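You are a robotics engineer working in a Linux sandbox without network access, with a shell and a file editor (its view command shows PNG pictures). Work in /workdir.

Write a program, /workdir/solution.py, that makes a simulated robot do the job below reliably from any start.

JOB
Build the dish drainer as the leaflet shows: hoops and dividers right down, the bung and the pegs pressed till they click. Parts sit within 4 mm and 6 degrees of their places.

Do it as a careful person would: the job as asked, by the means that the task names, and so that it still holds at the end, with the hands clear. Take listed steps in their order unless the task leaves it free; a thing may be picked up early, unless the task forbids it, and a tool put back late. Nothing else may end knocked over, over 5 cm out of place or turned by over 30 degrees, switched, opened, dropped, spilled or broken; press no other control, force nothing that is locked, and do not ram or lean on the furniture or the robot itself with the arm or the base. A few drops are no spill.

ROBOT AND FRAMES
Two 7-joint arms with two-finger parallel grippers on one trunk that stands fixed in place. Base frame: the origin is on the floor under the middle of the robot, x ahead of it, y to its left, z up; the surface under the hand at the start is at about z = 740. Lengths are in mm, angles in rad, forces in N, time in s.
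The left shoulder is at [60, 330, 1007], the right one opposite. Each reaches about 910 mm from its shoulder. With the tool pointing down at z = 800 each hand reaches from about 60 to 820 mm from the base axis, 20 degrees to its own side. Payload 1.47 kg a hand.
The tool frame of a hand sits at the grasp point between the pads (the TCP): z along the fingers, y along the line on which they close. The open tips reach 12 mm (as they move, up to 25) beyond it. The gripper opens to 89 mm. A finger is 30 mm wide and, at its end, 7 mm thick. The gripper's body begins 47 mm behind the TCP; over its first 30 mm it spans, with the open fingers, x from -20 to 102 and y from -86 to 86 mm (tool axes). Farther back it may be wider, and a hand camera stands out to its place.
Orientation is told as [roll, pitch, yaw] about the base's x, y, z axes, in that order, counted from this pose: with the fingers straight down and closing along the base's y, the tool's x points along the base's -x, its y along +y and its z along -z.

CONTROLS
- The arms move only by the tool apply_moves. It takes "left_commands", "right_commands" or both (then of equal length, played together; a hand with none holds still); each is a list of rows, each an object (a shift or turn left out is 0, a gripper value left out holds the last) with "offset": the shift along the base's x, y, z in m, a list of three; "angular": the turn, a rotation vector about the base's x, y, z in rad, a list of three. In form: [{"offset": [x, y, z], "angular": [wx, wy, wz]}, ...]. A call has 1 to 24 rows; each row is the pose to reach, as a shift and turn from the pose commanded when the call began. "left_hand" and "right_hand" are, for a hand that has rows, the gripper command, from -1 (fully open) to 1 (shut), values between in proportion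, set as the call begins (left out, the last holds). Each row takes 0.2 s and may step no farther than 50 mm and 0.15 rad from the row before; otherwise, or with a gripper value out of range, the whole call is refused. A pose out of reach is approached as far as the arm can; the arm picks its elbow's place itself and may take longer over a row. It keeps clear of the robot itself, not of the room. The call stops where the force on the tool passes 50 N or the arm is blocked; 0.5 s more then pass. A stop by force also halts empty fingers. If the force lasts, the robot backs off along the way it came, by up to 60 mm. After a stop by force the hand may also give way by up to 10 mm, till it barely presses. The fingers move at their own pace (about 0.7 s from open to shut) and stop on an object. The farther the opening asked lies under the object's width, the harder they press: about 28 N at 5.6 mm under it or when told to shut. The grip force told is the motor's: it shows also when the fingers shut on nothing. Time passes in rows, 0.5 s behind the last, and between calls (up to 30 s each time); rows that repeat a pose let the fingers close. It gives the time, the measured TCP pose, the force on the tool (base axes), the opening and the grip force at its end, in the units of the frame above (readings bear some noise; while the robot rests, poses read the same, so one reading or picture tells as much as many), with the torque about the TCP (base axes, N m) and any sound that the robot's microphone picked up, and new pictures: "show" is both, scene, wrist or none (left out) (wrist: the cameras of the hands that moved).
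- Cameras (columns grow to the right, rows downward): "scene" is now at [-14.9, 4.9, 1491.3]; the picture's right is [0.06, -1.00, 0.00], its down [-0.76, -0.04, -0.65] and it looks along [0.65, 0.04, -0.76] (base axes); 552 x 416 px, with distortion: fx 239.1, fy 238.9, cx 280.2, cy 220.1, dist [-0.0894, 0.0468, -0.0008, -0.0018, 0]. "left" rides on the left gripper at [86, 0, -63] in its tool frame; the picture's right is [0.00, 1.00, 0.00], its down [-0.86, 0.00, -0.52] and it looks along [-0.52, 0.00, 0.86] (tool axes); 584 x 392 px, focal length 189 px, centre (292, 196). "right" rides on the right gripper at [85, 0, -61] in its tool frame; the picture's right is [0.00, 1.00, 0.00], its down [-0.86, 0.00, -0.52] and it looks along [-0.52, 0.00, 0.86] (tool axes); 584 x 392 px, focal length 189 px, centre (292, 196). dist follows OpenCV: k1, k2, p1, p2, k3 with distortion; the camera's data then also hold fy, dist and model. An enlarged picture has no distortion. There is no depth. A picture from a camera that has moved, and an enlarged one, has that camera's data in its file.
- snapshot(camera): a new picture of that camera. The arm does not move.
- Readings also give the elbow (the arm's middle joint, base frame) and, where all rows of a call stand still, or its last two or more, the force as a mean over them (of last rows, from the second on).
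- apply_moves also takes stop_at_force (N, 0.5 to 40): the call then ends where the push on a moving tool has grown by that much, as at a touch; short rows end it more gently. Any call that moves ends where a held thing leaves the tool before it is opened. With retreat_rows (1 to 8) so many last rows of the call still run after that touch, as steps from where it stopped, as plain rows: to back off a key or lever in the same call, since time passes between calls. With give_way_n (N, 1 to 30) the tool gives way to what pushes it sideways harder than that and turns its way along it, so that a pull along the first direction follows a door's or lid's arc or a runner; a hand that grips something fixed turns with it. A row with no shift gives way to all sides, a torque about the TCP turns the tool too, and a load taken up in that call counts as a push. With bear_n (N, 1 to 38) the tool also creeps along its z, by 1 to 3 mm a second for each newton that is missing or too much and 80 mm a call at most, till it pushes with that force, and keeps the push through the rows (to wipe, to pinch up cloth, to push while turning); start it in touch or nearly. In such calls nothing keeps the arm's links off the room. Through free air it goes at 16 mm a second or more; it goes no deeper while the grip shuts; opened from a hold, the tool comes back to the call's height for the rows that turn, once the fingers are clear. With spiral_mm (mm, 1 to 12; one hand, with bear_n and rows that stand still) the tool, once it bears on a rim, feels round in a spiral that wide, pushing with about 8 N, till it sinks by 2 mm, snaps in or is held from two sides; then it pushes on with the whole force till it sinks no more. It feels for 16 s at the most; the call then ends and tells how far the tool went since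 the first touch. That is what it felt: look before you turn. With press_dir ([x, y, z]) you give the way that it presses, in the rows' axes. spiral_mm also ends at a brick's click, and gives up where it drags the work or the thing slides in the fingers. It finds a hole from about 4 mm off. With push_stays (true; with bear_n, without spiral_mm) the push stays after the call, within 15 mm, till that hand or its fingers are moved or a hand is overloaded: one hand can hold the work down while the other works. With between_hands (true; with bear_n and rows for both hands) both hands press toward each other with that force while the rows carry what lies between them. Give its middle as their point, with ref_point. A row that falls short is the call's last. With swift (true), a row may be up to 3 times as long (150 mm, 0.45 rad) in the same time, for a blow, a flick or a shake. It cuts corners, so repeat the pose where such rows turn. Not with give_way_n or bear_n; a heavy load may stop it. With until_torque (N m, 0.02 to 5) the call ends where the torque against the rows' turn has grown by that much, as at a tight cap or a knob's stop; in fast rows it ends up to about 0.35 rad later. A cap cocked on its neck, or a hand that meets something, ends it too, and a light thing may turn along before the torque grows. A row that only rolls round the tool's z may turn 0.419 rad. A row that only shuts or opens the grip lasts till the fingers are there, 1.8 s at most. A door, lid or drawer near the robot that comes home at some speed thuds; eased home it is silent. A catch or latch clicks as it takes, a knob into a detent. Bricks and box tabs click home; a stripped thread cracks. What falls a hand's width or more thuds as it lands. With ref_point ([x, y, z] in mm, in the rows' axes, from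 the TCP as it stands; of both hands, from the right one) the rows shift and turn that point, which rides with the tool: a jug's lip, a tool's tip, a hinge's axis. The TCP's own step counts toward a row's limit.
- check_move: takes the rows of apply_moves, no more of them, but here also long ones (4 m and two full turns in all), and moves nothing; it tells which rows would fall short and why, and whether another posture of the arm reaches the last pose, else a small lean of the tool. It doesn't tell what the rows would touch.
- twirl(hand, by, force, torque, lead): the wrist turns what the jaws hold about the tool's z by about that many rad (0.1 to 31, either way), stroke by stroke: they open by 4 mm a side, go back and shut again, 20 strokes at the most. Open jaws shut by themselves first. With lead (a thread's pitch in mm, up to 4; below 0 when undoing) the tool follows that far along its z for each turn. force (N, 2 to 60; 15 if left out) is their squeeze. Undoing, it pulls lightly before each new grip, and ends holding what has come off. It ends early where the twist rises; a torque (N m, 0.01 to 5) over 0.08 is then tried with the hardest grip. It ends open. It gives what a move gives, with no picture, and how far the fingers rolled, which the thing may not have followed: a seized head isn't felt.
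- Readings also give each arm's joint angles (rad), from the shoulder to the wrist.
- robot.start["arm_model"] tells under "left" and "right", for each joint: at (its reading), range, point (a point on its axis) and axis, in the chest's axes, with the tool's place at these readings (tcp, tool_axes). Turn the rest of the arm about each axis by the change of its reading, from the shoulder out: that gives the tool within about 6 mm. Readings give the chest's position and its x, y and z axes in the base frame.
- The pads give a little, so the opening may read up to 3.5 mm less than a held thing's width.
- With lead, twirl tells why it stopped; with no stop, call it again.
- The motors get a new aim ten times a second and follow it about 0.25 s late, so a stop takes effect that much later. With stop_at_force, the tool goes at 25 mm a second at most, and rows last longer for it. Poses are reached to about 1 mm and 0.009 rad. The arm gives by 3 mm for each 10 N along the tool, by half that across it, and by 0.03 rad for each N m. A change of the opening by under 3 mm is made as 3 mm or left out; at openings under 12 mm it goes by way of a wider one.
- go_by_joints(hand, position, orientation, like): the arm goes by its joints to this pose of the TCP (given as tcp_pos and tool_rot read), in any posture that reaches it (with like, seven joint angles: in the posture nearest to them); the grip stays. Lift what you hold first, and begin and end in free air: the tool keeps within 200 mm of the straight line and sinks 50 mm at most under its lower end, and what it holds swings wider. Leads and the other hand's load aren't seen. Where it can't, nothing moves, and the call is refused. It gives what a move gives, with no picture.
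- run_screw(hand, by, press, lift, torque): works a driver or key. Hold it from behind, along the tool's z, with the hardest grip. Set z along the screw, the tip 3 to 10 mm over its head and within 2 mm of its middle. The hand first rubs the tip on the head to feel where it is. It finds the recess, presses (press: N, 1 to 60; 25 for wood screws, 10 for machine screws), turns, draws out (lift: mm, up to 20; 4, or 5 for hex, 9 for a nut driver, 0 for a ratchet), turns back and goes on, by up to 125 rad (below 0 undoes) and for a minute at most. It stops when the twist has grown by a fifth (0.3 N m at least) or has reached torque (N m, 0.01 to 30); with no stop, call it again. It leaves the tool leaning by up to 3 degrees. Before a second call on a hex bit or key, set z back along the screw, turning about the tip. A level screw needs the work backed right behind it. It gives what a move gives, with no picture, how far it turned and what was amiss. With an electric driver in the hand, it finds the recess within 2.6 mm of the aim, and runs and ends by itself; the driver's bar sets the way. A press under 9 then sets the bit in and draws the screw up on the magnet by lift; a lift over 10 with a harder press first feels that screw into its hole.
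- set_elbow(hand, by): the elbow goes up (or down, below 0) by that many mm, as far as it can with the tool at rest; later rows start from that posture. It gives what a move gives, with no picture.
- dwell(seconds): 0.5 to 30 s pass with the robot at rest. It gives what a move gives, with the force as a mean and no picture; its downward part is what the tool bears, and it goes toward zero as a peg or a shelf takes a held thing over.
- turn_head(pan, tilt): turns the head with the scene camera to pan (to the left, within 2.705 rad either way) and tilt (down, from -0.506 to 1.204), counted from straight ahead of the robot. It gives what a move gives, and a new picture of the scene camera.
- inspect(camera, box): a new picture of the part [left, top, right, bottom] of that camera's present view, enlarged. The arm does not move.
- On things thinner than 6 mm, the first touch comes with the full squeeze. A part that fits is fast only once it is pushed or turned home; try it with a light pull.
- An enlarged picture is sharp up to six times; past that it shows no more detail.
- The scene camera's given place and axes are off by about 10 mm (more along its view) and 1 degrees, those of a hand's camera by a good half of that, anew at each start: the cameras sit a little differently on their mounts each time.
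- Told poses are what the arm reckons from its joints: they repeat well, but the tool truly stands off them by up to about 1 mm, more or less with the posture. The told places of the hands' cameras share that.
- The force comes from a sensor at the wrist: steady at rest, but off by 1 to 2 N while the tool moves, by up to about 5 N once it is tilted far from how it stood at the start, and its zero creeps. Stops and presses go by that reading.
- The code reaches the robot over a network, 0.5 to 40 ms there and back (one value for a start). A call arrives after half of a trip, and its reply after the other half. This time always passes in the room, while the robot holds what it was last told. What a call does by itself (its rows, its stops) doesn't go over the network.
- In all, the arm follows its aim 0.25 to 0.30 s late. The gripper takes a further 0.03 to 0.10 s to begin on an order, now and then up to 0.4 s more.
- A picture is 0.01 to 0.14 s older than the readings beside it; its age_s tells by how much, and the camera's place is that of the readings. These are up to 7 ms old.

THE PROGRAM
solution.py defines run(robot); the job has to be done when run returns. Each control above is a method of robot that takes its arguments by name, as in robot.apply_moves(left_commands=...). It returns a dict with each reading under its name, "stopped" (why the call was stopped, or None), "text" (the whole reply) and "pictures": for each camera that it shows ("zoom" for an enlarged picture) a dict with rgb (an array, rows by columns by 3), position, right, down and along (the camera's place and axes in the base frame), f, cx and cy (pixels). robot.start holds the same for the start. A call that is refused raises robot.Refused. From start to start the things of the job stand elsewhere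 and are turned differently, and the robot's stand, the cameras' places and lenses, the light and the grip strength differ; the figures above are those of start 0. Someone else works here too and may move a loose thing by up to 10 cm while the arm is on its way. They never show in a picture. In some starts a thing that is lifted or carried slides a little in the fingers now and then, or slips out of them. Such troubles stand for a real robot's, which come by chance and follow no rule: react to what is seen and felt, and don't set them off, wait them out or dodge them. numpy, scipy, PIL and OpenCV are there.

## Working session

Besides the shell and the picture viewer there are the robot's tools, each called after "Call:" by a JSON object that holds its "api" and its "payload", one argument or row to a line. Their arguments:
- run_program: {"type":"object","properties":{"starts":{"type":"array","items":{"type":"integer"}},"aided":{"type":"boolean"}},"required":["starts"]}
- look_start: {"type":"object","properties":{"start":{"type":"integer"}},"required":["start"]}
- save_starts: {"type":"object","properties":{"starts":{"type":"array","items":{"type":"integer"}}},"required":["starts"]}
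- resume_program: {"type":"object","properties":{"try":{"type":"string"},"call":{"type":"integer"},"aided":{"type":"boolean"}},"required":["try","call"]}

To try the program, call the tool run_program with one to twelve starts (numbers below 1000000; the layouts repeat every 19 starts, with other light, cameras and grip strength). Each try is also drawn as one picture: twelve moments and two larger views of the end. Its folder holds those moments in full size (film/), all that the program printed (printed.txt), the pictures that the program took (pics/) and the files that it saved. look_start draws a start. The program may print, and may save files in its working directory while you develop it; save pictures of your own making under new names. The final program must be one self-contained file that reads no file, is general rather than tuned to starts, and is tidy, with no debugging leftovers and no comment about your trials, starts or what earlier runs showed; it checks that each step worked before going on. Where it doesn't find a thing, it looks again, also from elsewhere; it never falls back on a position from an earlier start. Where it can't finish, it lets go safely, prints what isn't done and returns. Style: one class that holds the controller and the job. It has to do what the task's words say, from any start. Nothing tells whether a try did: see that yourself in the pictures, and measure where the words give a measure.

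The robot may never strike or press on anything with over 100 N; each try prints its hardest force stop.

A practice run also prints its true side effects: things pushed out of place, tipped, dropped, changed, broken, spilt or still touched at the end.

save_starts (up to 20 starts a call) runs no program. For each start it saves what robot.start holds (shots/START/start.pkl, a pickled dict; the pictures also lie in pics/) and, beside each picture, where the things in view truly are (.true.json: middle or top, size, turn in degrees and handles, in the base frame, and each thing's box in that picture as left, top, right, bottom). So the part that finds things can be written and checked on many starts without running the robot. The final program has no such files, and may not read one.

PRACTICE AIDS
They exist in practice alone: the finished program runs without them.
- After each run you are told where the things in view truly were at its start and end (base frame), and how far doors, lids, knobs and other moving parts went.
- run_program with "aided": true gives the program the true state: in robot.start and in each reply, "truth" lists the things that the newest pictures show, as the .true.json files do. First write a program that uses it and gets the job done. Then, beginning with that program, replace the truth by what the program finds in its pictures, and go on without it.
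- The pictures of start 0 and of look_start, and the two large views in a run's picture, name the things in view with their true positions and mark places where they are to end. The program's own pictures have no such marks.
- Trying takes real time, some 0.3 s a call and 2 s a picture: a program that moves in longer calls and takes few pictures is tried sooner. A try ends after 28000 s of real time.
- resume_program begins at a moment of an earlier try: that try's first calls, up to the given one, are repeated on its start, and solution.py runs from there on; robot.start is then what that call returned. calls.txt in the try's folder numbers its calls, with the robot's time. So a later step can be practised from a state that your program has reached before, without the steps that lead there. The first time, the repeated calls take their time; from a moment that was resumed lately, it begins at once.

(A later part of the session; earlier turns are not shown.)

```bash
cd /workdir/dev && cat src/b_vision.py
```

```text
# ---------------------------------------------------------------- pictures

def project(view, points):
    local = apply(inverse(view.pose), points)
    return view.f * local[..., :2] / np.maximum(local[..., 2:], 1.0) + view.centre


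def onto_level(view, pixels, height):
    """Where the rays through pixels meet a level plane."""
    rays = np.c_[(pixels - view.centre) / view.f, np.ones(len(pixels))] @ view.pose[:3, :3].T
    return view.pose[:3, 3] + rays * ((height - view.pose[2, 3]) / np.minimum(rays[:, 2:], -1e-3))


def sample(image, pixels):
    pixels = (pixels - 0.5).astype(np.float32)
    return cv2.remap(image, pixels[..., 0], pixels[..., 1], cv2.INTER_LINEAR, borderMode=cv2.BORDER_REPLICATE)


def in_picture(view, pixels):
    return ((pixels > 3) & (pixels < np.array(view.image.shape[1::-1]) - 3)).all(-1)


def stitch(pictures):
    """Joins enlarged pictures of one camera, given from left to right, into one."""
    f = min(picture["f"] for picture in pictures)
    centres = np.array([(picture["cx"], picture["cy"]) for picture in pictures])
    scales = np.array([[f / picture["f"]] for picture in pictures])
    lows = -centres * scales
    highs = lows + scales * [picture["rgb"].shape[1::-1] for picture in pictures]
    centre = -np.array([lows[0, 0], lows[:, 1].max()])
    size = int(highs[-1, 0] + centre[0]), int(highs[:, 1].min() + centre[1])
    rgb = np.zeros((size[1], size[0], 3), np.uint8)
    for picture, low, (scale,) in zip(pictures, lows + centre, scales):
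        placing = np.c_[scale * np.eye(2), low + (scale - 1) / 2]
        left = max(int(low[0]), 0)
        rgb[:, left:] = cv2.warpAffine(picture["rgb"], placing, size, borderMode=cv2.BORDER_REPLICATE)[:, left:]
    return dict(pictures[0], rgb=rgb, f=f, cx=centre[0], cy=centre[1])


def white_of(rgb):
    """The colour of the bright surfaces in a picture."""
    pixels = cv2.blur(rgb, (3, 3))[::3, ::3].reshape(-1, 3).astype(float)
    brightness = pixels.mean(1)
    low, high = np.percentile(brightness, (85, 97))
    return np.median(pixels[(brightness >= low) & (brightness <= high)], 0)


def likeness(colour, rgb, lenient=False):
    """From 0 to 1, how much white-balanced pixels look like a part of that colour; if lenient, even a pale one."""
    red, green, blue = np.moveaxis(np.log(rgb + 0.02), -1, 0)
    if colour == "teal":
        return ramp(np.minimum(green, blue) - red, 0.05, 0.45)
    if colour == "orange":
        return ramp(red - green, 0.1 if lenient else 0.4, 0.62)
    if colour == "yellow":
        return ramp(green - blue, 0.5, 0.9) * ramp(green - red, -0.6, -0.45)
    return ramp(-rgb.mean(-1), -0.62, -0.42) * ramp(-abs(red - blue + 0.08), -0.42, -0.28)


def outline(view, solids, spacing):
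    """Points on the common outline of convex solids, and the outward normals there in the picture."""
    points, normals, sides = [], [], []
    for solid in solids:
        pixels = project(view, solid)
        order = cv2.convexHull(pixels.astype(np.float32), returnPoints=False)[:, 0]
        following = np.roll(order, -1)
        edges = pixels[following] - pixels[order]
        outward = unit(edges[:, ::-1] * (1, -1))
        lengths = np.r_[0, np.cumsum(norm(edges))]
        along = np.linspace(0, lengths[-1], int(lengths[-1] / spacing) + 4, endpoint=False) + 1e-6
        edge = np.clip(np.searchsorted(lengths, along + lengths[-1] / len(along) / 2) - 1, 0, len(order) - 1)
        share = (along + lengths[-1] / len(along) / 2 - lengths[edge]) / (np.diff(lengths)[edge] + 1e-9)
        points.append(solid[order[edge]] + share[:, None] * (solid[following[edge]] - solid[order[edge]]))
        normals.append(outward[edge])
        sides.append(np.c_[outward, -dot(outward, pixels[order])])
    points, normals = np.concatenate(points), np.concatenate(normals)
    beyond = np.c_[project(view, points) + 0.3 * normals, np.ones(len(points))] @ np.concatenate(sides).T
    firsts = np.cumsum([0] + [len(each) for each in sides[:-1]])
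    bare = (np.maximum.reduceat(beyond, firsts, axis=1) > 0).all(1)
    return points[bare], normals[bare]


def hidden(view, points, colour, others):
    """Which points are covered by other things, or lie in front of one of their own colour."""
    covered = np.zeros(len(points), bool)
    for other in others + view.robot:
        into = inverse(other.pose)
        eye = apply(into, view.pose[:3, 3])
        rays = (apply(into, points) - eye)[:, None] + 1e-9
        margin = 0.0 if other.kind == "base" else 0.8
        low = (other.shape.boxes[:, 0] - margin - eye) / rays
        high = (other.shape.boxes[:, 1] + margin - eye) / rays
        enter, leave = np.minimum(low, high).max(-1), np.maximum(low, high).min(-1)
        alike = other.shape.colour == colour and other.kind != "base"
        covered |= ((enter < leave) & (enter > 0) & (enter < (np.inf if alike else 0.998))).any(1)
    return covered


def sight(view, part, others, reach):
    """Looks for the part's edges within reach (mm) of where its pose puts them."""
    colour = part.shape.colour
    pixels_per_mm = view.f / norm(middle_of(part) - view.pose[:3, 3])
    spacing = max(2.5, 2.0 * pixels_per_mm)
    points, normals = outline(view, [apply(part.pose, solid) for solid in part.shape.solids], spacing)
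    if part.shape.marks and apply(inverse(part.pose), view.pose[:3, 3])[2] > part.shape.height + 10:
        # The edge of an opening counts only where it can't be mistaken for the outline.
        inner, inward = outline(view, [apply(part.pose, mark) for mark in part.shape.marks], spacing)
        apart = norm(project(view, inner)[:, None] - project(view, points)).min(1) > 7 * pixels_per_mm
        points, normals = np.r_[points, inner[apart]], np.r_[normals, inward[apart]]
    pixels = project(view, points)
    shown = in_picture(view, pixels) & ~hidden(view, points, colour, without(others, part))
    seen = Item(view=view, part=part, total=len(points), shown=int(shown.sum()),
                local=np.zeros((0, 3)), normals=np.zeros((0, 2)), edges=np.zeros((0, 2)))
    if not seen.shown:
        return seen
    points, normals, pixels = points[shown], normals[shown], pixels[shown]
    span = max(1.5, reach * pixels_per_mm)
    steps = np.arange(-int(2 * span) - 7, int(2 * span) + 8) / 2
    spots = pixels[:, None] + normals[:, None] * steps[:, None]
    strips = sample(view.image, spots)
    inner, outer = strips[:, :-6], strips[:, 6:]
    if colour == "dark":
        contrast = np.log((outer.mean(-1) + 0.1) / (inner.mean(-1) + 0.1)) / 0.6 * (inner.mean(-1) < 0.75)
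    else:
        contrast = likeness(colour, inner, True) - likeness(colour, outer, True)
    if part.shape.marks:
        # A grey wall may be lighter than a shadow, and a step with a further one behind it is only its rim.
        behind = sample(view.image, spots[:, 6:] + normals[:, None] * 3.0 * pixels_per_mm)
        contrast = np.maximum(contrast * ramp((outer - behind).mean(-1), -0.3, -0.12), -0.7 * contrast)
    slope = norm(strips[:, 4:-2] - strips[:, 2:-4]) ** 2
    steps = steps[3:-3]
    merit = (contrast > 0.3) * np.minimum(contrast, 1) * slope ** 0.25 * np.exp(-(steps / span) ** 2)
    best = merit[:, 4:-4].argmax(1) + 4
    rows = np.arange(len(best))
    around = best[:, None] + np.arange(-3, 4)
    weights = slope[rows[:, None], around] + 1e-9
    offsets = dot(weights, steps[around]) / weights.sum(1)
    found = merit[rows, best] > 0
    seen.local = apply(inverse(part.pose), points[found])
    seen.normals, seen.edges = normals[found], (pixels + normals * offsets[:, None])[found]
    return seen


def misfit(seen):
    """Per edge: its distance from the outline (mm), that distance's noise and gradient, and the outline point."""
    points = apply(seen.part.pose, seen.local)
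    local = apply(inverse(seen.view.pose), points)
    mm_per_pixel = local[:, 2] / seen.view.f
    error = dot(project(seen.view, points) - seen.edges, seen.normals) * mm_per_pixel
    gradient = np.c_[seen.normals, -dot(seen.normals, local[:, :2]) / local[:, 2]] @ seen.view.pose[:3, :3].T
    return error, np.hypot(0.15, 0.3 * mm_per_pixel), gradient, points


def agreeing(seen):
    """How many edges lie on the outline."""
    error, noise = misfit(seen)[:2]
    return int((abs(error) < 0.3 + 2.5 * noise).sum())


def freedom(members, frame, sigma):
    """Lets things or views move together in a frame (None: each in its own), held back by sigma (mm, rad)."""
    return Item(members=members, frame=frame, sigma=np.array(sigma, float), moved=np.zeros(6))


def adjust(sightings, freedoms, slack):
    """Moves what is free so that the outlines meet the edges; errors beyond slack (mm) count less."""
    hold = np.concatenate([each.sigma for each in freedoms]) ** -2.0
    for _ in range(3):
        matrix = np.diag(hold)
        pull = -hold * np.concatenate([each.moved for each in freedoms])
        for seen in sightings:
            error, noise, gradient, points = misfit(seen)
            levers = np.zeros((len(error), len(freedoms), 6))
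            for (k, free), (member, sign) in product(enumerate(freedoms), ((seen.part, 1), (seen.view, -1))):
                if among(member, free.members):
                    frame = member.pose if free.frame is None else free.frame
                    along = gradient @ frame[:3, :3]
                    levers[:, k] = sign * np.c_[along, np.cross(apply(inverse(frame), points), along)]
            levers = levers.reshape(len(error), len(hold))
            weight = 1 / (4 * noise ** 2) / (1 + (error / (slack + noise)) ** 2)
            # Blur makes a whole outline look a little too wide or too narrow; that share is left out.
            swell = np.clip(weight @ error / (weight.sum() + 16), -noise, noise)
            matrix += levers.T @ (levers * weight[:, None])
            pull -= levers.T @ ((error - swell) * weight)
        for free, step in zip(freedoms, np.linalg.solve(matrix, pull).reshape(-1, 6)):
            free.moved += step
            motion = shift(step[:3]) @ turn(step[3:])
            for member in free.members:
                frame = member.pose if free.frame is None else free.frame
                member.pose = frame @ motion @ inverse(frame) @ member.pose


def fit(views, parts, freedoms, others, reach=8.0):
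    """Fits the parts to the views, from coarse to fine, and returns the last sightings."""
    while True:
        sightings = [sight(view, part, parts + without(others, *parts), reach) for view in views for part in parts]
        adjust(sightings, freedoms, reach / 5)
        if reach < 1.0:
            return sightings
        reach *= 0.62


def best_fit(views, parts, freedoms, others, nudges, reach=6.0):
    """Fits anew from each nudge of the first part, and keeps the best fit; the first nudge is preferred."""
    members = [member for free in freedoms for member in free.members]
    start, trials = [member.pose for member in members], []
    for nudge in nudges:
        for member, pose in zip(members, start):
            member.pose = nudge @ pose if member is parts[0] else pose
        for free in freedoms:
            free.moved = np.zeros(6)
        sightings = fit(views, parts, freedoms, others, reach)
        own = [seen for seen in sightings if seen.part is parts[0]]
        merit = sum(agreeing(seen) - 0.6 * seen.shown for seen in own) + 4 * (not trials)
        trials.append((merit, sightings, [member.pose for member in members]))
    _, sightings, poses = max(trials, key=lambda trial: trial[0])
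    for member, pose in zip(members, poses):
        member.pose = pose
    return sightings


def support(sightings, part, view=None):
    """The share of the part's uncovered outline that the pictures bear out; less if little of it shows."""
    own = [seen for seen in sightings if seen.part is part and (view is None or seen.view is view)]
    return sum(map(agreeing, own)) / max(sum(seen.shown for seen in own), 0.15 * max(seen.total for seen in own), 1)


def colour_map(view, kind, known):
    """How much each pixel looks like that kind of thing; one half where a look-alike or the robot is known to be."""
    colour = SHAPES[kind].colour
    if kind == "base":
        grey = view.image.mean(-1) + 0.1
        size = int(30 * view.f / (view.pose[2, 3] - TABLE_LEVEL)) | 1
        result = ramp(cv2.morphologyEx(grey, cv2.MORPH_CLOSE, np.ones((size, size))) / grey, 1.15, 1.5)
    else:
        result = likeness(colour, view.image)
    result = np.ascontiguousarray(result, np.float32)
    for other in [each for each in known if each.shape.colour == colour or each.kind == "leaflet"] + view.robot:
        for solid in other.shape.solids or [corners(bounds) for bounds in other.shape.boxes]:
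            points = apply(other.pose, solid)
            depths = apply(inverse(view.pose), points)[:, 2]
            if depths.min() > 10:
                hull = cv2.convexHull(project(view, points).astype(np.int32))
                cv2.fillConvexPoly(result, hull, 0.5)
                cv2.polylines(result, [hull], True, 0.5, int(np.clip(4 * view.f / depths.mean(), 3, 15)))
    return result


def patches(view, colours, level):
    """Where the patches of a colour map would lie on a level, the largest first."""
    scale = view.f / (view.pose[2, 3] - level)
    solid = cv2.morphologyEx((colours > 0.75).astype(np.uint8), cv2.MORPH_OPEN, np.ones((int(2 * scale) + 1,) * 2))
    _, _, stats, centres = cv2.connectedComponentsWithStats(solid)
    areas = stats[1:, cv2.CC_STAT_AREA] / scale ** 2
    return onto_level(view, centres[1:], level)[np.argsort(-areas)[:(areas > 25).sum()]]


def likely_poses(views, maps, form, centre, count=6):
    """Unlike poses near centre at which a shape lies on its colour in all views, found by trial and refinement."""
    chance = np.random.default_rng(0)
    pairs = np.concatenate([chance.choice(solid, (int(np.ptp(solid, axis=0).max() * 2), 2)) for solid in form.solids])
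    pairs = chance.choice(pairs, 60)
    core = pairs[:, 0] + chance.uniform(0, 1, (60, 1)) * (pairs[:, 1] - pairs[:, 0]) - form.middle
    distances = []
    for view, colours in zip(views, maps):
        shown, possible = (cv2.distanceTransform((colours < level).astype(np.uint8), cv2.DIST_L2, 3)
                           * norm(centre - view.pose[:3, 3]) / view.f for level in (0.6, 0.4))
        distances.append(np.sqrt(1 + np.minimum(shown, possible + 1.5 + shown / 20)).astype(np.float32))

    def costs_of(places, turns):
        points = places[:, None] + core @ Rotation.from_rotvec(turns).as_matrix().transpose(0, 2, 1)
        sunk = np.maximum(TABLE_LEVEL - points[..., 2].min(1), 0)
        return sum(sample(each, project(view, points)).mean(1) for view, each in zip(views, distances)) + sunk / 10

    places = centre + chance.uniform(-1, 1, (2500, 3)) * (60, 60, 30)
    turns = Rotation.random(2500, chance).as_rotvec()
    costs = costs_of(places, turns)
    for step in np.geomspace(16, 0.4, 110):
        new_places = places + chance.normal(0, step, places.shape)
        nudges = Rotation.from_rotvec(chance.normal(0, step / norm(core).max(), turns.shape))
        new_turns = (nudges * Rotation.from_rotvec(turns)).as_rotvec()
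        new_costs = costs_of(new_places, new_turns)
        better = new_costs < costs
        places[better], turns[better], costs[better] = new_places[better], new_turns[better], new_costs[better]
        kept = np.argsort(costs)[:int(0.97 * len(costs))]
        places, turns, costs = places[kept], turns[kept], costs[kept]
    poses = []
    for place, vector in zip(places, turns):
        pose = shift(place) @ turn(vector) @ shift(-form.middle)
        axes = [2] if form.round else [0, 2]
        if not any(norm(apply(other, form.middle) - place) < 6 and abs(dot(other.T, pose.T)[axes]).min() > 0.97
                   for other in poses):
            poses.append(pose)
    return poses[:count]


def search(view, maps, group, attitudes, centre, span, step=2.0):
    """Slides the outline of a group of things, in each attitude, over a level square round centre.

    The group's poses count from its middle. Returns the best score and pose for each attitude.
    """
    traces = []
    for attitude in attitudes:
        marks = []
        for each in group:
            pose = shift(centre) @ attitude @ each.pose
            points, normals = outline(view, [apply(pose, solid) for solid in each.shape.solids], 2 * step * view.f
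                                      / norm(centre - view.pose[:3, 3]))
            scale = view.f / norm(points - view.pose[:3, 3])[:, None]
            pair = [onto_level(view, project(view, points) + mm * scale * normals, centre[2]) for mm in (-2.0, 3.5)]
            marks.append([np.rint((side - centre)[:, :2] / step).astype(int) for side in pair])
        traces.append(marks)
    slide = int(span / step)
    extent = min(max(abs(side).max() for marks in traces for pair in marks for side in pair), 250)
    line = np.arange(-extent - slide, extent + slide + 1) * step
    pixels = project(view, centre + line[:, None, None] * X + line[None, :, None] * Y)
    windows = {}
    for kind, image in maps.items():
        patch = np.where(in_picture(view, pixels), sample(image, pixels), 0.5).astype(np.float32)
        patch = cv2.GaussianBlur(patch, (0, 0), 0.7)
        windows[kind] = np.lib.stride_tricks.sliding_window_view(patch, (2 * slide + 1,) * 2)
    results = []
    for attitude, marks in zip(attitudes, traces):
        scores = 0
        for each, pair in zip(group, marks):
            inside, outside = (windows[each.kind][tuple(np.clip(side + extent, 0, 2 * extent).T)].sum(0)
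                               for side in pair)
            scores = scores + (inside - outside) / sum(len(pair[0]) for pair in marks)
        peaks = (scores == cv2.dilate(scores, np.ones((11, 11)))) & (scores > max(0.15, 0.5 * scores.max()))
        results += [(scores[i, j], shift(centre + np.array([i - slide, j - slide, 0]) * step) @ attitude)
                    for i, j in np.argwhere(peaks)]
    return sorted(results, key=lambda result: -result[0])
```

```bash
cd /workdir/dev && sed -n 1,400p src/c_job.py
```

```text
# ---------------------------------------------------------------- the job

def pinch(point, width, along=None, across=None, spread=0.0):
    """A place to take a part by: the pads close across it, or else any way round the line along it.

    spread: how far to either side of the point they find a hold on that line.
    """
    return Item(point=np.array(point, float), width=width, along=along, across=across, spread=spread)


def rod(point, width, along=Z, across=None):
    return pinch(point, width, along, across, 15.0)


def handling(top, depth, floor, lift, engaged, entry, hover, clicks=False):
    """How an upright part is handled, in mm.

    top: its pinch; depth: that pinch's place along the fingers; floor: the height that they must stay above.
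    lift: the rise that frees the part from its stand. engaged, entry, hover: heights over its seat at which
    it is safely in, at which it is just clear, and from which the seat can be seen.
    """
    return Item(pinch=top, width=top.width, depth=depth, floor=floor, lift=lift, engaged=engaged, entry=entry,
                hover=hover, clicks=clicks)


HANDLING = {
    "bung": handling(pinch(24 * Z, 16, Z), 12, 15.5, 36, 7.5, 13, 32, clicks=True),
    "hoop": handling(pinch(92.3 * Z, 11.8, Y), 12, 60, 40, 6, 19, 36),
    "caddy": handling(pinch(66 * Z, 54.4, across=X), 10, 40, 45, 6, 16, 26),
    "divider": handling(pinch(88 * Z, 4, across=X), 16, 79, 36, 30, 79, 88),
    "peg": handling(pinch(88 * Z, 14.8, Z), 6, 50, 52, 7.5, 15, 40, clicks=True),
}
# Where a part can be taken when it lies anyhow.
PINCHES = {
    "bung": [pinch(12 * Z, 30, Z)],
    "hoop": [rod((0, y, z), 11.8) for y in (-45, 45) for z in (22, 36, 52)] + [rod(92.3 * Z, 11.8, Y)],
    "caddy": [pinch((0, y, z), 54.4, across=X) for y, z in ((0, 10), (0, 70), (-42, 30), (42, 30))]
    + [pinch((x, 0, 40), 80, across=Z) for x in (-20, 20)],
    "divider": [rod(z * Z, 47, across=Y) for z in (20, 38, 56)]
    + [pinch((0, y, z), 4, across=X) for y, z in ((0, 4), (0, 92), (-20, 25), (20, 25), (-20, 60), (20, 60))],
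    "peg": [rod(z * Z, 14.8) for z in (38, 50, 62, 88)] + [pinch(5 * Z, 19.4, Z)],
}
# What points up when a part rests on a table, the most useful way first.
RESTS = {"bung": [Z, unit(X + 0.65 * Z), unit(X - 0.5 * Z)], "hoop": [X], "caddy": [Z, Y, X], "divider": [X],
         "peg": [Z, X]}
TILTS = np.radians([0, 8, 15, -15, 22, 30, -30, 37, 44, -44])
STEEPEST = np.radians(50)
ATTITUDES = np.array([turn(vector) for vector in Rotation.random(2000, np.random.default_rng(0)).as_rotvec()])
CAMERA_MOUNT = shift(86, 0, -63) @ turn(-Y * 0.544) @ turn(Z * np.pi / 2)
WORK_MIDDLE = np.array([630.0, 40.0, 770.0])
SETBACKS = 16
STILL = {"offset": [0.0, 0.0, 0.0]}


def seats():
    """The places to fill, in the leaflet's order; those of the dividers count from the caddy."""
    places = [("bung", shift(DRAIN_PLACE, -10))] + [("hoop", shift(place, -16)) for place in HOOP_PLACES]
    places += [("caddy", shift(100, 42, 0))] + [("divider", shift(0, y, 4) @ turn(Z * np.pi / 2)) for y in (-17, 17)]
    places += [("peg", shift(place, 0)) for place in PEG_PLACES]
    return [Item(kind=kind, local=local, part=None) for kind, local in places]


def grasp_pose(kind, tilt):
    """The tool in the part's frame, closing across the part and leaning about the closing line."""
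    way = HANDLING[kind]
    room = (way.pinch.point[2] - way.floor - 15 * abs(np.sin(tilt))) / np.cos(tilt)
    return tool_pose(way.pinch.point, np.pi / 2, tilt) @ shift(-Z * max(way.depth, finger_reach(way.width) - room))


def approaches(part, hold):
    """Attitudes of the tool, in the part's frame, in which it can come down on a pinch."""
    down = -part.pose[2, :3]
    if hold.across is None:
        level = unit(np.cross(hold.along, down + 1e-3 * X))
        closings = [apply(turn(hold.along * roll), level) for roll in np.arange(-5, 6) * 0.28]
    else:
        closings = [hold.across]
    attitudes = [frame_of(closing, unit(down - closing * (closing @ down))) @ turn(Y * tilt)
                 for closing in closings if abs(closing @ down) < np.sin(STEEPEST)
                 for tilt in np.radians([0, -14, 14, -28, 28, -38, 38, -46, 46])]
    return [attitude for attitude in attitudes if slant(part.pose @ attitude) < STEEPEST]


def grasp_at(hold, attitude, overlap):
    """The tool in the part's frame, so deep that the pads reach overlap (mm) beyond a pinch."""
    askew = abs(attitude[:3, 2] @ hold.along) if hold.spread else 0.0
    bite = (overlap - hold.spread * askew) / max(np.sqrt(1 - askew ** 2), 0.7)
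    return shift(hold.point) @ attitude @ shift(Z * (bite - finger_reach(hold.width)))


def reach_costs(hand, poses, rise, margin=0.0):
    """How hard it is for the arm to come down on each of the tool poses from rise above; infinite if it can't."""
    low, low_ease = joint_angles(hand, poses)
    high, high_ease = joint_angles(hand, [shift(Z * rise) @ pose for pose in poses])
    costs = 30 * np.maximum(0, 1.1 - np.minimum(low[:, 3], high[:, 3])) + 4 * np.maximum(0, abs(low[:, 6]) - 2)
    return np.where(np.minimum(low_ease, high_ease) < margin, np.inf, costs)


def end_costs(hand, poses, rise, gap, points, floor, strict=True):
    """The reach costs, and those of coming close to any of the points or below a floor."""
    costs = reach_costs(hand, poses, rise, 0.0 if strict else -0.12)
    boxes = gripper_boxes(gap)
    points = points[norm(points[:, :2] - poses[0][:2, 3]) < 330]
    for k in np.flatnonzero(np.isfinite(costs)):
        room = min(clearance(shift(Z * rise * share) @ poses[k], boxes, points) for share in (0, 0.4, 1))
        free = lowest(poses[k], boxes) > floor and (room > 2 or not strict)
        costs[k] += 60 / max(room, 0.1) if free else np.inf
    return costs


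def like_turns(kind):
    """Turns about its own axis that leave a part as it is."""
    count = 24 if SHAPES[kind].round else 2
    return [turn(Z * 2 * np.pi * k / count) for k in range(count)]


def nearest_seating(seat, part):
    """The seat's pose, turned about its axis as near to the part's own turn as its shape allows."""
    local = inverse(seat) @ part.pose
    angle = np.arctan2(local[1, 0] - local[0, 1], local[0, 0] + local[1, 1])
    return seat @ turn(Z * (angle if part.shape.round else np.pi * np.round(angle / np.pi)))


def mishaps(kind):
    """Shifts and turns by which a part may stand off its seat, after the one that leaves it in place."""
    ways = [shift(Z * height) for height in range(0, int(HANDLING[kind].entry), 6)][:5]
    if kind == "caddy":
        on_rim = [shift(0, y, 6.5) @ turn(X * 0.125) for y in (3, 12)] + [shift(5, 0, 6.5) @ turn(-Y * 0.24)]
        ways += on_rim + [turn(Z * np.pi) @ way @ turn(Z * np.pi) for way in on_rim]
    return ways


def squared_up(hold, in_hand):
    """A part's pose in the hand once the pads have closed on a pinch and drawn it into line."""
    point = apply(in_hand, hold.point)
    axis = in_hand[:3, :3] @ (hold.along if hold.across is None else hold.across)
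    change = swing(axis, unit(axis * (1, 0, 1)) if hold.across is None else Y * np.sign(axis[1]))
    return shift(point * (1, 0, 1)) @ turn(change) @ shift(-point) @ in_hand


def resting_freedom(part):
    """A part in its stand may lean a little; any other may lie on an edge or on something."""
    if part.kind in ("hoop", "divider", "peg") and not part.stray:
        return freedom([part], part.pose, (8, 8, 0.4, 0.008, 0.04 if part.kind == "hoop" else 0.015, 0.1))
    return freedom([part], shift(middle_of(part)), (8, 8, 1.5 if part.stray else 3, 0.05, 0.05, 0.2))


def stand_under(part):
    """The stand that an upright hoop or divider comes in, as a list of one or none."""
    upright = shift(part.pose[:3, 3]) @ turn(Z * np.arctan2(part.pose[1, 0], part.pose[0, 0]))
    return [thing(stand, upright) for kind, stand in (("hoop", "rack"), ("divider", "holder")) if kind == part.kind]


def within_reach(hand, pose):
    """The pose, drawn in toward the shoulder as far as the arm needs."""
    inward = unit((shoulder(hand) - pose[:3, 3]) * (1, 1, 0))
    options = [shift(inward * distance) @ pose for distance in range(0, 300, 6)]
    return options[int(np.argmax(joint_angles(hand, options)[1] > 0))]


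def raised(hand, pose, level):
    return pose if pose[2, 3] > level - 1 else within_reach(hand, shift(Z * (level - pose[2, 3])) @ pose)


def aloft(hand, pose):
    return raised(hand, pose, TABLE_LEVEL + 250)


def parking_pose(hand):
    return tool_pose((220, 385 * SIDE[hand], 1110), 0.0)


class DrainerJob:
    """Moves the arms, keeps track of the kit and builds the drainer. A step that fails raises RuntimeError."""

    def __init__(self, robot):
        self.robot = robot
        self.reading = robot.start
        self.cameras = dict(robot.start["pictures"])
        self.mounts = {"left": CAMERA_MOUNT, "right": CAMERA_MOUNT, "scene": np.eye(4)}
        self.tints = {}
        self.base = None
        self.seats = seats()
        self.loose = []
        self.fixtures = []
        self.ground = []
        self.last_seen = {}
        self.failed_grasps = []
        self.held = None
        self.clicked = False
        self.calibrated = False

    # ------------------------------------------------------------ state

    def tool(self, hand):
        pose = shift(self.reading[f"{hand}_tcp_pos"])
        pose[:3, :3] = Rotation.from_euler("xyz", self.reading[f"{hand}_tool_rot"]).as_matrix()
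        return pose @ DOWN

    def gap(self, hand):
        return self.reading[f"{hand}_finger_gap"]

    def force(self, hand):
        return np.array(self.reading[f"{hand}_wrist_force"])

    def fitted(self, *kinds):
        return [seat.part for seat in self.seats if seat.part and (seat.kind in kinds or not kinds)]

    def open_seats(self, kind):
        return [seat for seat in self.seats if seat.kind == kind and not seat.part]

    def seat_pose(self, seat):
        carrier = self.fitted("caddy")[0] if seat.kind == "divider" else self.base
        return carrier.pose @ seat.local

    def things(self):
        return [self.base] + self.fitted() + self.loose + self.fixtures

    def missing(self, kind):
        at_hand = self.loose + ([self.held.part] if self.held else [])
        return len(self.open_seats(kind)) - sum(part.kind == kind for part in at_hand)

    def forget(self, part):
        self.loose = without(self.loose, part)
        self.last_seen[part.kind] = middle_of(part)

    def board_level(self):
        return self.base.pose[2, 3] - BASE_HEIGHT

    def free_spot(self, *left_out):
        """A place on the bare table between the robot and the board."""
        spots = [apply(self.ground[0].pose, np.array([-270.0, y, 0.0])) for y in range(-300, 301, 30)]
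        points = bulk_of(without(self.things(), *left_out))
        return min(spots, key=lambda spot: abs(spot[1]) + 20 * max(0, 95 - norm(points - spot).min()))

    # ------------------------------------------------------------ motion

    def command(self, hand, rows, **options):
        self.reading = self.robot.apply_moves(**{f"{hand}_commands": rows}, **options)
        self.clicked |= "snap" in str(self.reading.get("heard"))
        held = self.held
        if held and held.hand == hand:
            held.part.pose = self.tool(hand) @ held.in_hand
            if self.gap(hand) < held.pinch.width - 3.4:
                self.held = None
                self.forget(held.part)
                raise RuntimeError(f"the {held.part.kind} slipped out of the fingers")
        return self.reading["stopped"]

    def follow(self, hand, poses, **options):
        """Sends the tool through poses, counted from where it truly is. Returns why it stopped, if it did."""
        for first in range(0, len(poses), 24):
            start = self.tool(hand)
            rows = [{"offset": ((pose[:3, 3] - start[:3, 3]) / 1000).tolist(),
                     "angular": turn_between(start, pose).tolist()} for pose in poses[first:first + 24]]
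            stopped = self.command(hand, rows, **options)
            if stopped:
                return stopped
        return None

    def move(self, hand, pose):
        """A short straight move through free air."""
        stopped = self.follow(hand, glide(hand, self.tool(hand), pose))
        if stopped:
            raise RuntimeError(f"the {hand} hand was stopped: {stopped}")

    def feel(self, hand, pose, force):
        """A slow straight move that ends at a touch. Returns the way left."""
        start = self.tool(hand)
        rows = int(norm(pose[:3, 3] - start[:3, 3]) / 5) + 1
        change, swivel = pose[:3, 3] - start[:3, 3], turn_between(start, pose)
        rows = min(rows, 24)
        self.follow(hand, [shift(start[:3, 3] + change * share) @ turn(swivel * share) @ shift(-start[:3, 3]) @ start
                           for share in np.arange(1, rows + 1) / rows], stop_at_force=force)
        return norm(pose[:3, 3] - self.tool(hand)[:3, 3])

    def fingers(self, hand, gap):
        if abs(self.gap(hand) - gap) > 2:
            self.command(hand, [STILL], **{f"{hand}_hand": float(np.clip(1 - 2 * gap / 89, -1, 1))})

    def route(self, hand, end):
        """Rows that rise as far as needed, cross over and come down at the end pose."""
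        start, points = self.tool(hand), bulk_of(self.things()) if self.base else np.zeros((0, 3))
        bodies = [(np.eye(4), gripper_boxes(self.gap(hand)))]
        if self.held and self.held.hand == hand:
            bodies.append((self.held.in_hand, self.held.part.shape.boxes))

        def room(poses):
            return min(min(clearance(pose @ local, boxes, points), lowest(pose @ local, boxes) - TABLE_LEVEL - 12)
                       for pose in poses for local, boxes in bodies)

        near_ends = min(4.0, room([start, end]) - 1)
        for level in min(start[2, 3], end[2, 3]) + np.arange(0, 300, 15):
            high = [raised(hand, pose, level) for pose in (start, end)]
            across = glide(hand, *high)
            up = [] if high[0] is start else glide(hand, start, high[0]) + high[:1]
            down = [] if high[1] is end else high[1:] + glide(hand, high[1], end)
            if room(high + across) >= 18 and room([start] + up + down) >= near_ends:
                return up + across + down
        raise RuntimeError(f"the {hand} hand has no free way")

    def travel(self, hand, end):
        start = self.tool(hand)
        if norm(end[:3, 3] - start[:3, 3]) > 3 or norm(turn_between(start, end)) > 0.03:
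            stopped = self.follow(hand, self.route(hand, end) + [end, end])
            if stopped:
                raise RuntimeError(f"the {hand} hand was stopped: {stopped}")

    def parked(self, hand):
        return norm(self.tool(hand)[:3, 3] - parking_pose(hand)[:3, 3]) < 10

    def swing_over(self, hand, end):
        """Takes an empty hand high over a pose by its joints, into the elbow-up posture that the plans count on."""
        self.travel(hand, aloft(hand, self.tool(hand)))
        pose = aloft(hand, end)
        try:
            self.reading = self.robot.go_by_joints(
                hand=hand, position=pose[:3, 3].tolist(), like=joint_angles(hand, pose)[0][0].tolist(),
                orientation=Rotation.from_matrix((pose @ DOWN)[:3, :3]).as_euler("xyz").tolist())
        except self.robot.Refused:
            self.travel(hand, pose)

    def approach(self, hand, end):
        """Brings an empty hand to a pose over the kit, with the other one out of the way."""
        self.park(*(other for other in SIDE if other != hand))
        if self.parked(hand) or abs(self.reading[f"{hand}_joint angles"][2]) > 1.0:
            self.swing_over(hand, end)
        self.travel(hand, end)

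    def park(self, *hands):
        for hand in hands:
            if self.parked(hand):
                continue
            if self.held and self.held.hand == hand:
                attitude = shift(-self.tool(hand)[:3, 3]) @ self.tool(hand)
                self.travel(hand, shift(parking_pose(hand)[:3, 3]) @ attitude)
            else:
                self.swing_over(hand, parking_pose(hand))

    # ------------------------------------------------------------ looking

    def camera_pose(self, camera, picture):
        if camera in SIDE:
            return self.tool(camera) @ self.mounts[camera]
        pose = shift(picture["position"])
        pose[:3, :3] = Rotation.from_matrix(np.c_[picture["right"], picture["down"], picture["along"]]).as_matrix()
        return pose @ self.mounts[camera]

    def view_of(self, camera, picture):
        white = white_of(picture["rgb"])
        tint = self.tints.setdefault(camera, white / white.mean())
        robot = []
        for hand in SIDE:
            tool, elbow = self.tool(hand), np.array(self.reading[f"{hand}_elbow"])
            forearm = apply(tool, -247 * Z) - elbow
            for pose, colour, boxes in ((tool, "dark", gripper_boxes(self.gap(hand))),
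                                        (shift(elbow) @ turn(swing(Z, forearm)), None,
                                         box(50, 50, (0, norm(forearm)))[None])):
                robot.append(Item(kind="robot", pose=pose, shape=Item(colour=colour, solids=[], boxes=boxes)))
        return Item(camera=camera, pose=self.camera_pose(camera, picture), f=picture["f"], robot=robot,
                    centre=np.array([picture["cx"], picture["cy"]]),
                    image=(picture["rgb"] / (tint * white.mean())).astype(np.float32))

    def pixels_of(self, camera, points):
        """Where points lie in a camera's whole picture, and that picture's size."""
        whole = self.cameras[camera]
        frame = Item(pose=self.camera_pose(camera, whole), f=whole["f"], centre=np.array([whole["cx"], whole["cy"]]))
        return project(frame, points), np.array(whole["rgb"].shape[1::-1])

    def enlarge(self, camera, middle, half, size):
        half = np.minimum(half, size / 2)
        middle = np.clip(middle, half, size - half)
        bounds = np.rint(np.r_[middle - half, middle + half]).astype(int).tolist()
        return self.robot.inspect(camera=camera, box=bounds)["pictures"]["zoom"]

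    def look(self, camera, points, margin=15.0):
        """An enlarged view that just holds the points, with a margin (mm)."""
        pixels, size = self.pixels_of(camera, (points[:, None] + margin * np.r_[np.eye(3), -np.eye(3)]).reshape(-1, 3))
        low, high = np.clip(pixels.min(0), 0, size), np.clip(pixels.max(0), 0, size)
        half = size * max(((high - low) / size).max(), 1 / 6) / 2
        return self.view_of(camera, self.enlarge(camera, (low + high) / 2, half, size))

    def look_from(self, hand, place, heading, tilt, points):
        """A hand camera's view of points; the heading counts from the way that the arm reaches out."""
        out = place - shoulder(hand)
        self.approach(hand, within_reach(hand, tool_pose(place, np.arctan2(out[1], out[0]) + heading, tilt)))
        return self.look(hand, points, 10.0)

    def overview(self):
        """The whole work area, joined from three enlarged pictures of the scene camera."""
        middle, size = self.pixels_of("scene", WORK_MIDDLE)
        half = self.cameras["scene"]["f"] * 0.26 * size / size[1]
        tiles = [self.enlarge("scene", middle + (k * 1.2 * half[0], 0), half, size) for k in (-1, 0, 1)]
        return self.view_of("scene", stitch(tiles))

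    # ------------------------------------------------------------ the base

    def base_points(self):
        return apply(self.base.pose, corners(box(130, 95, (0, 12))))
```

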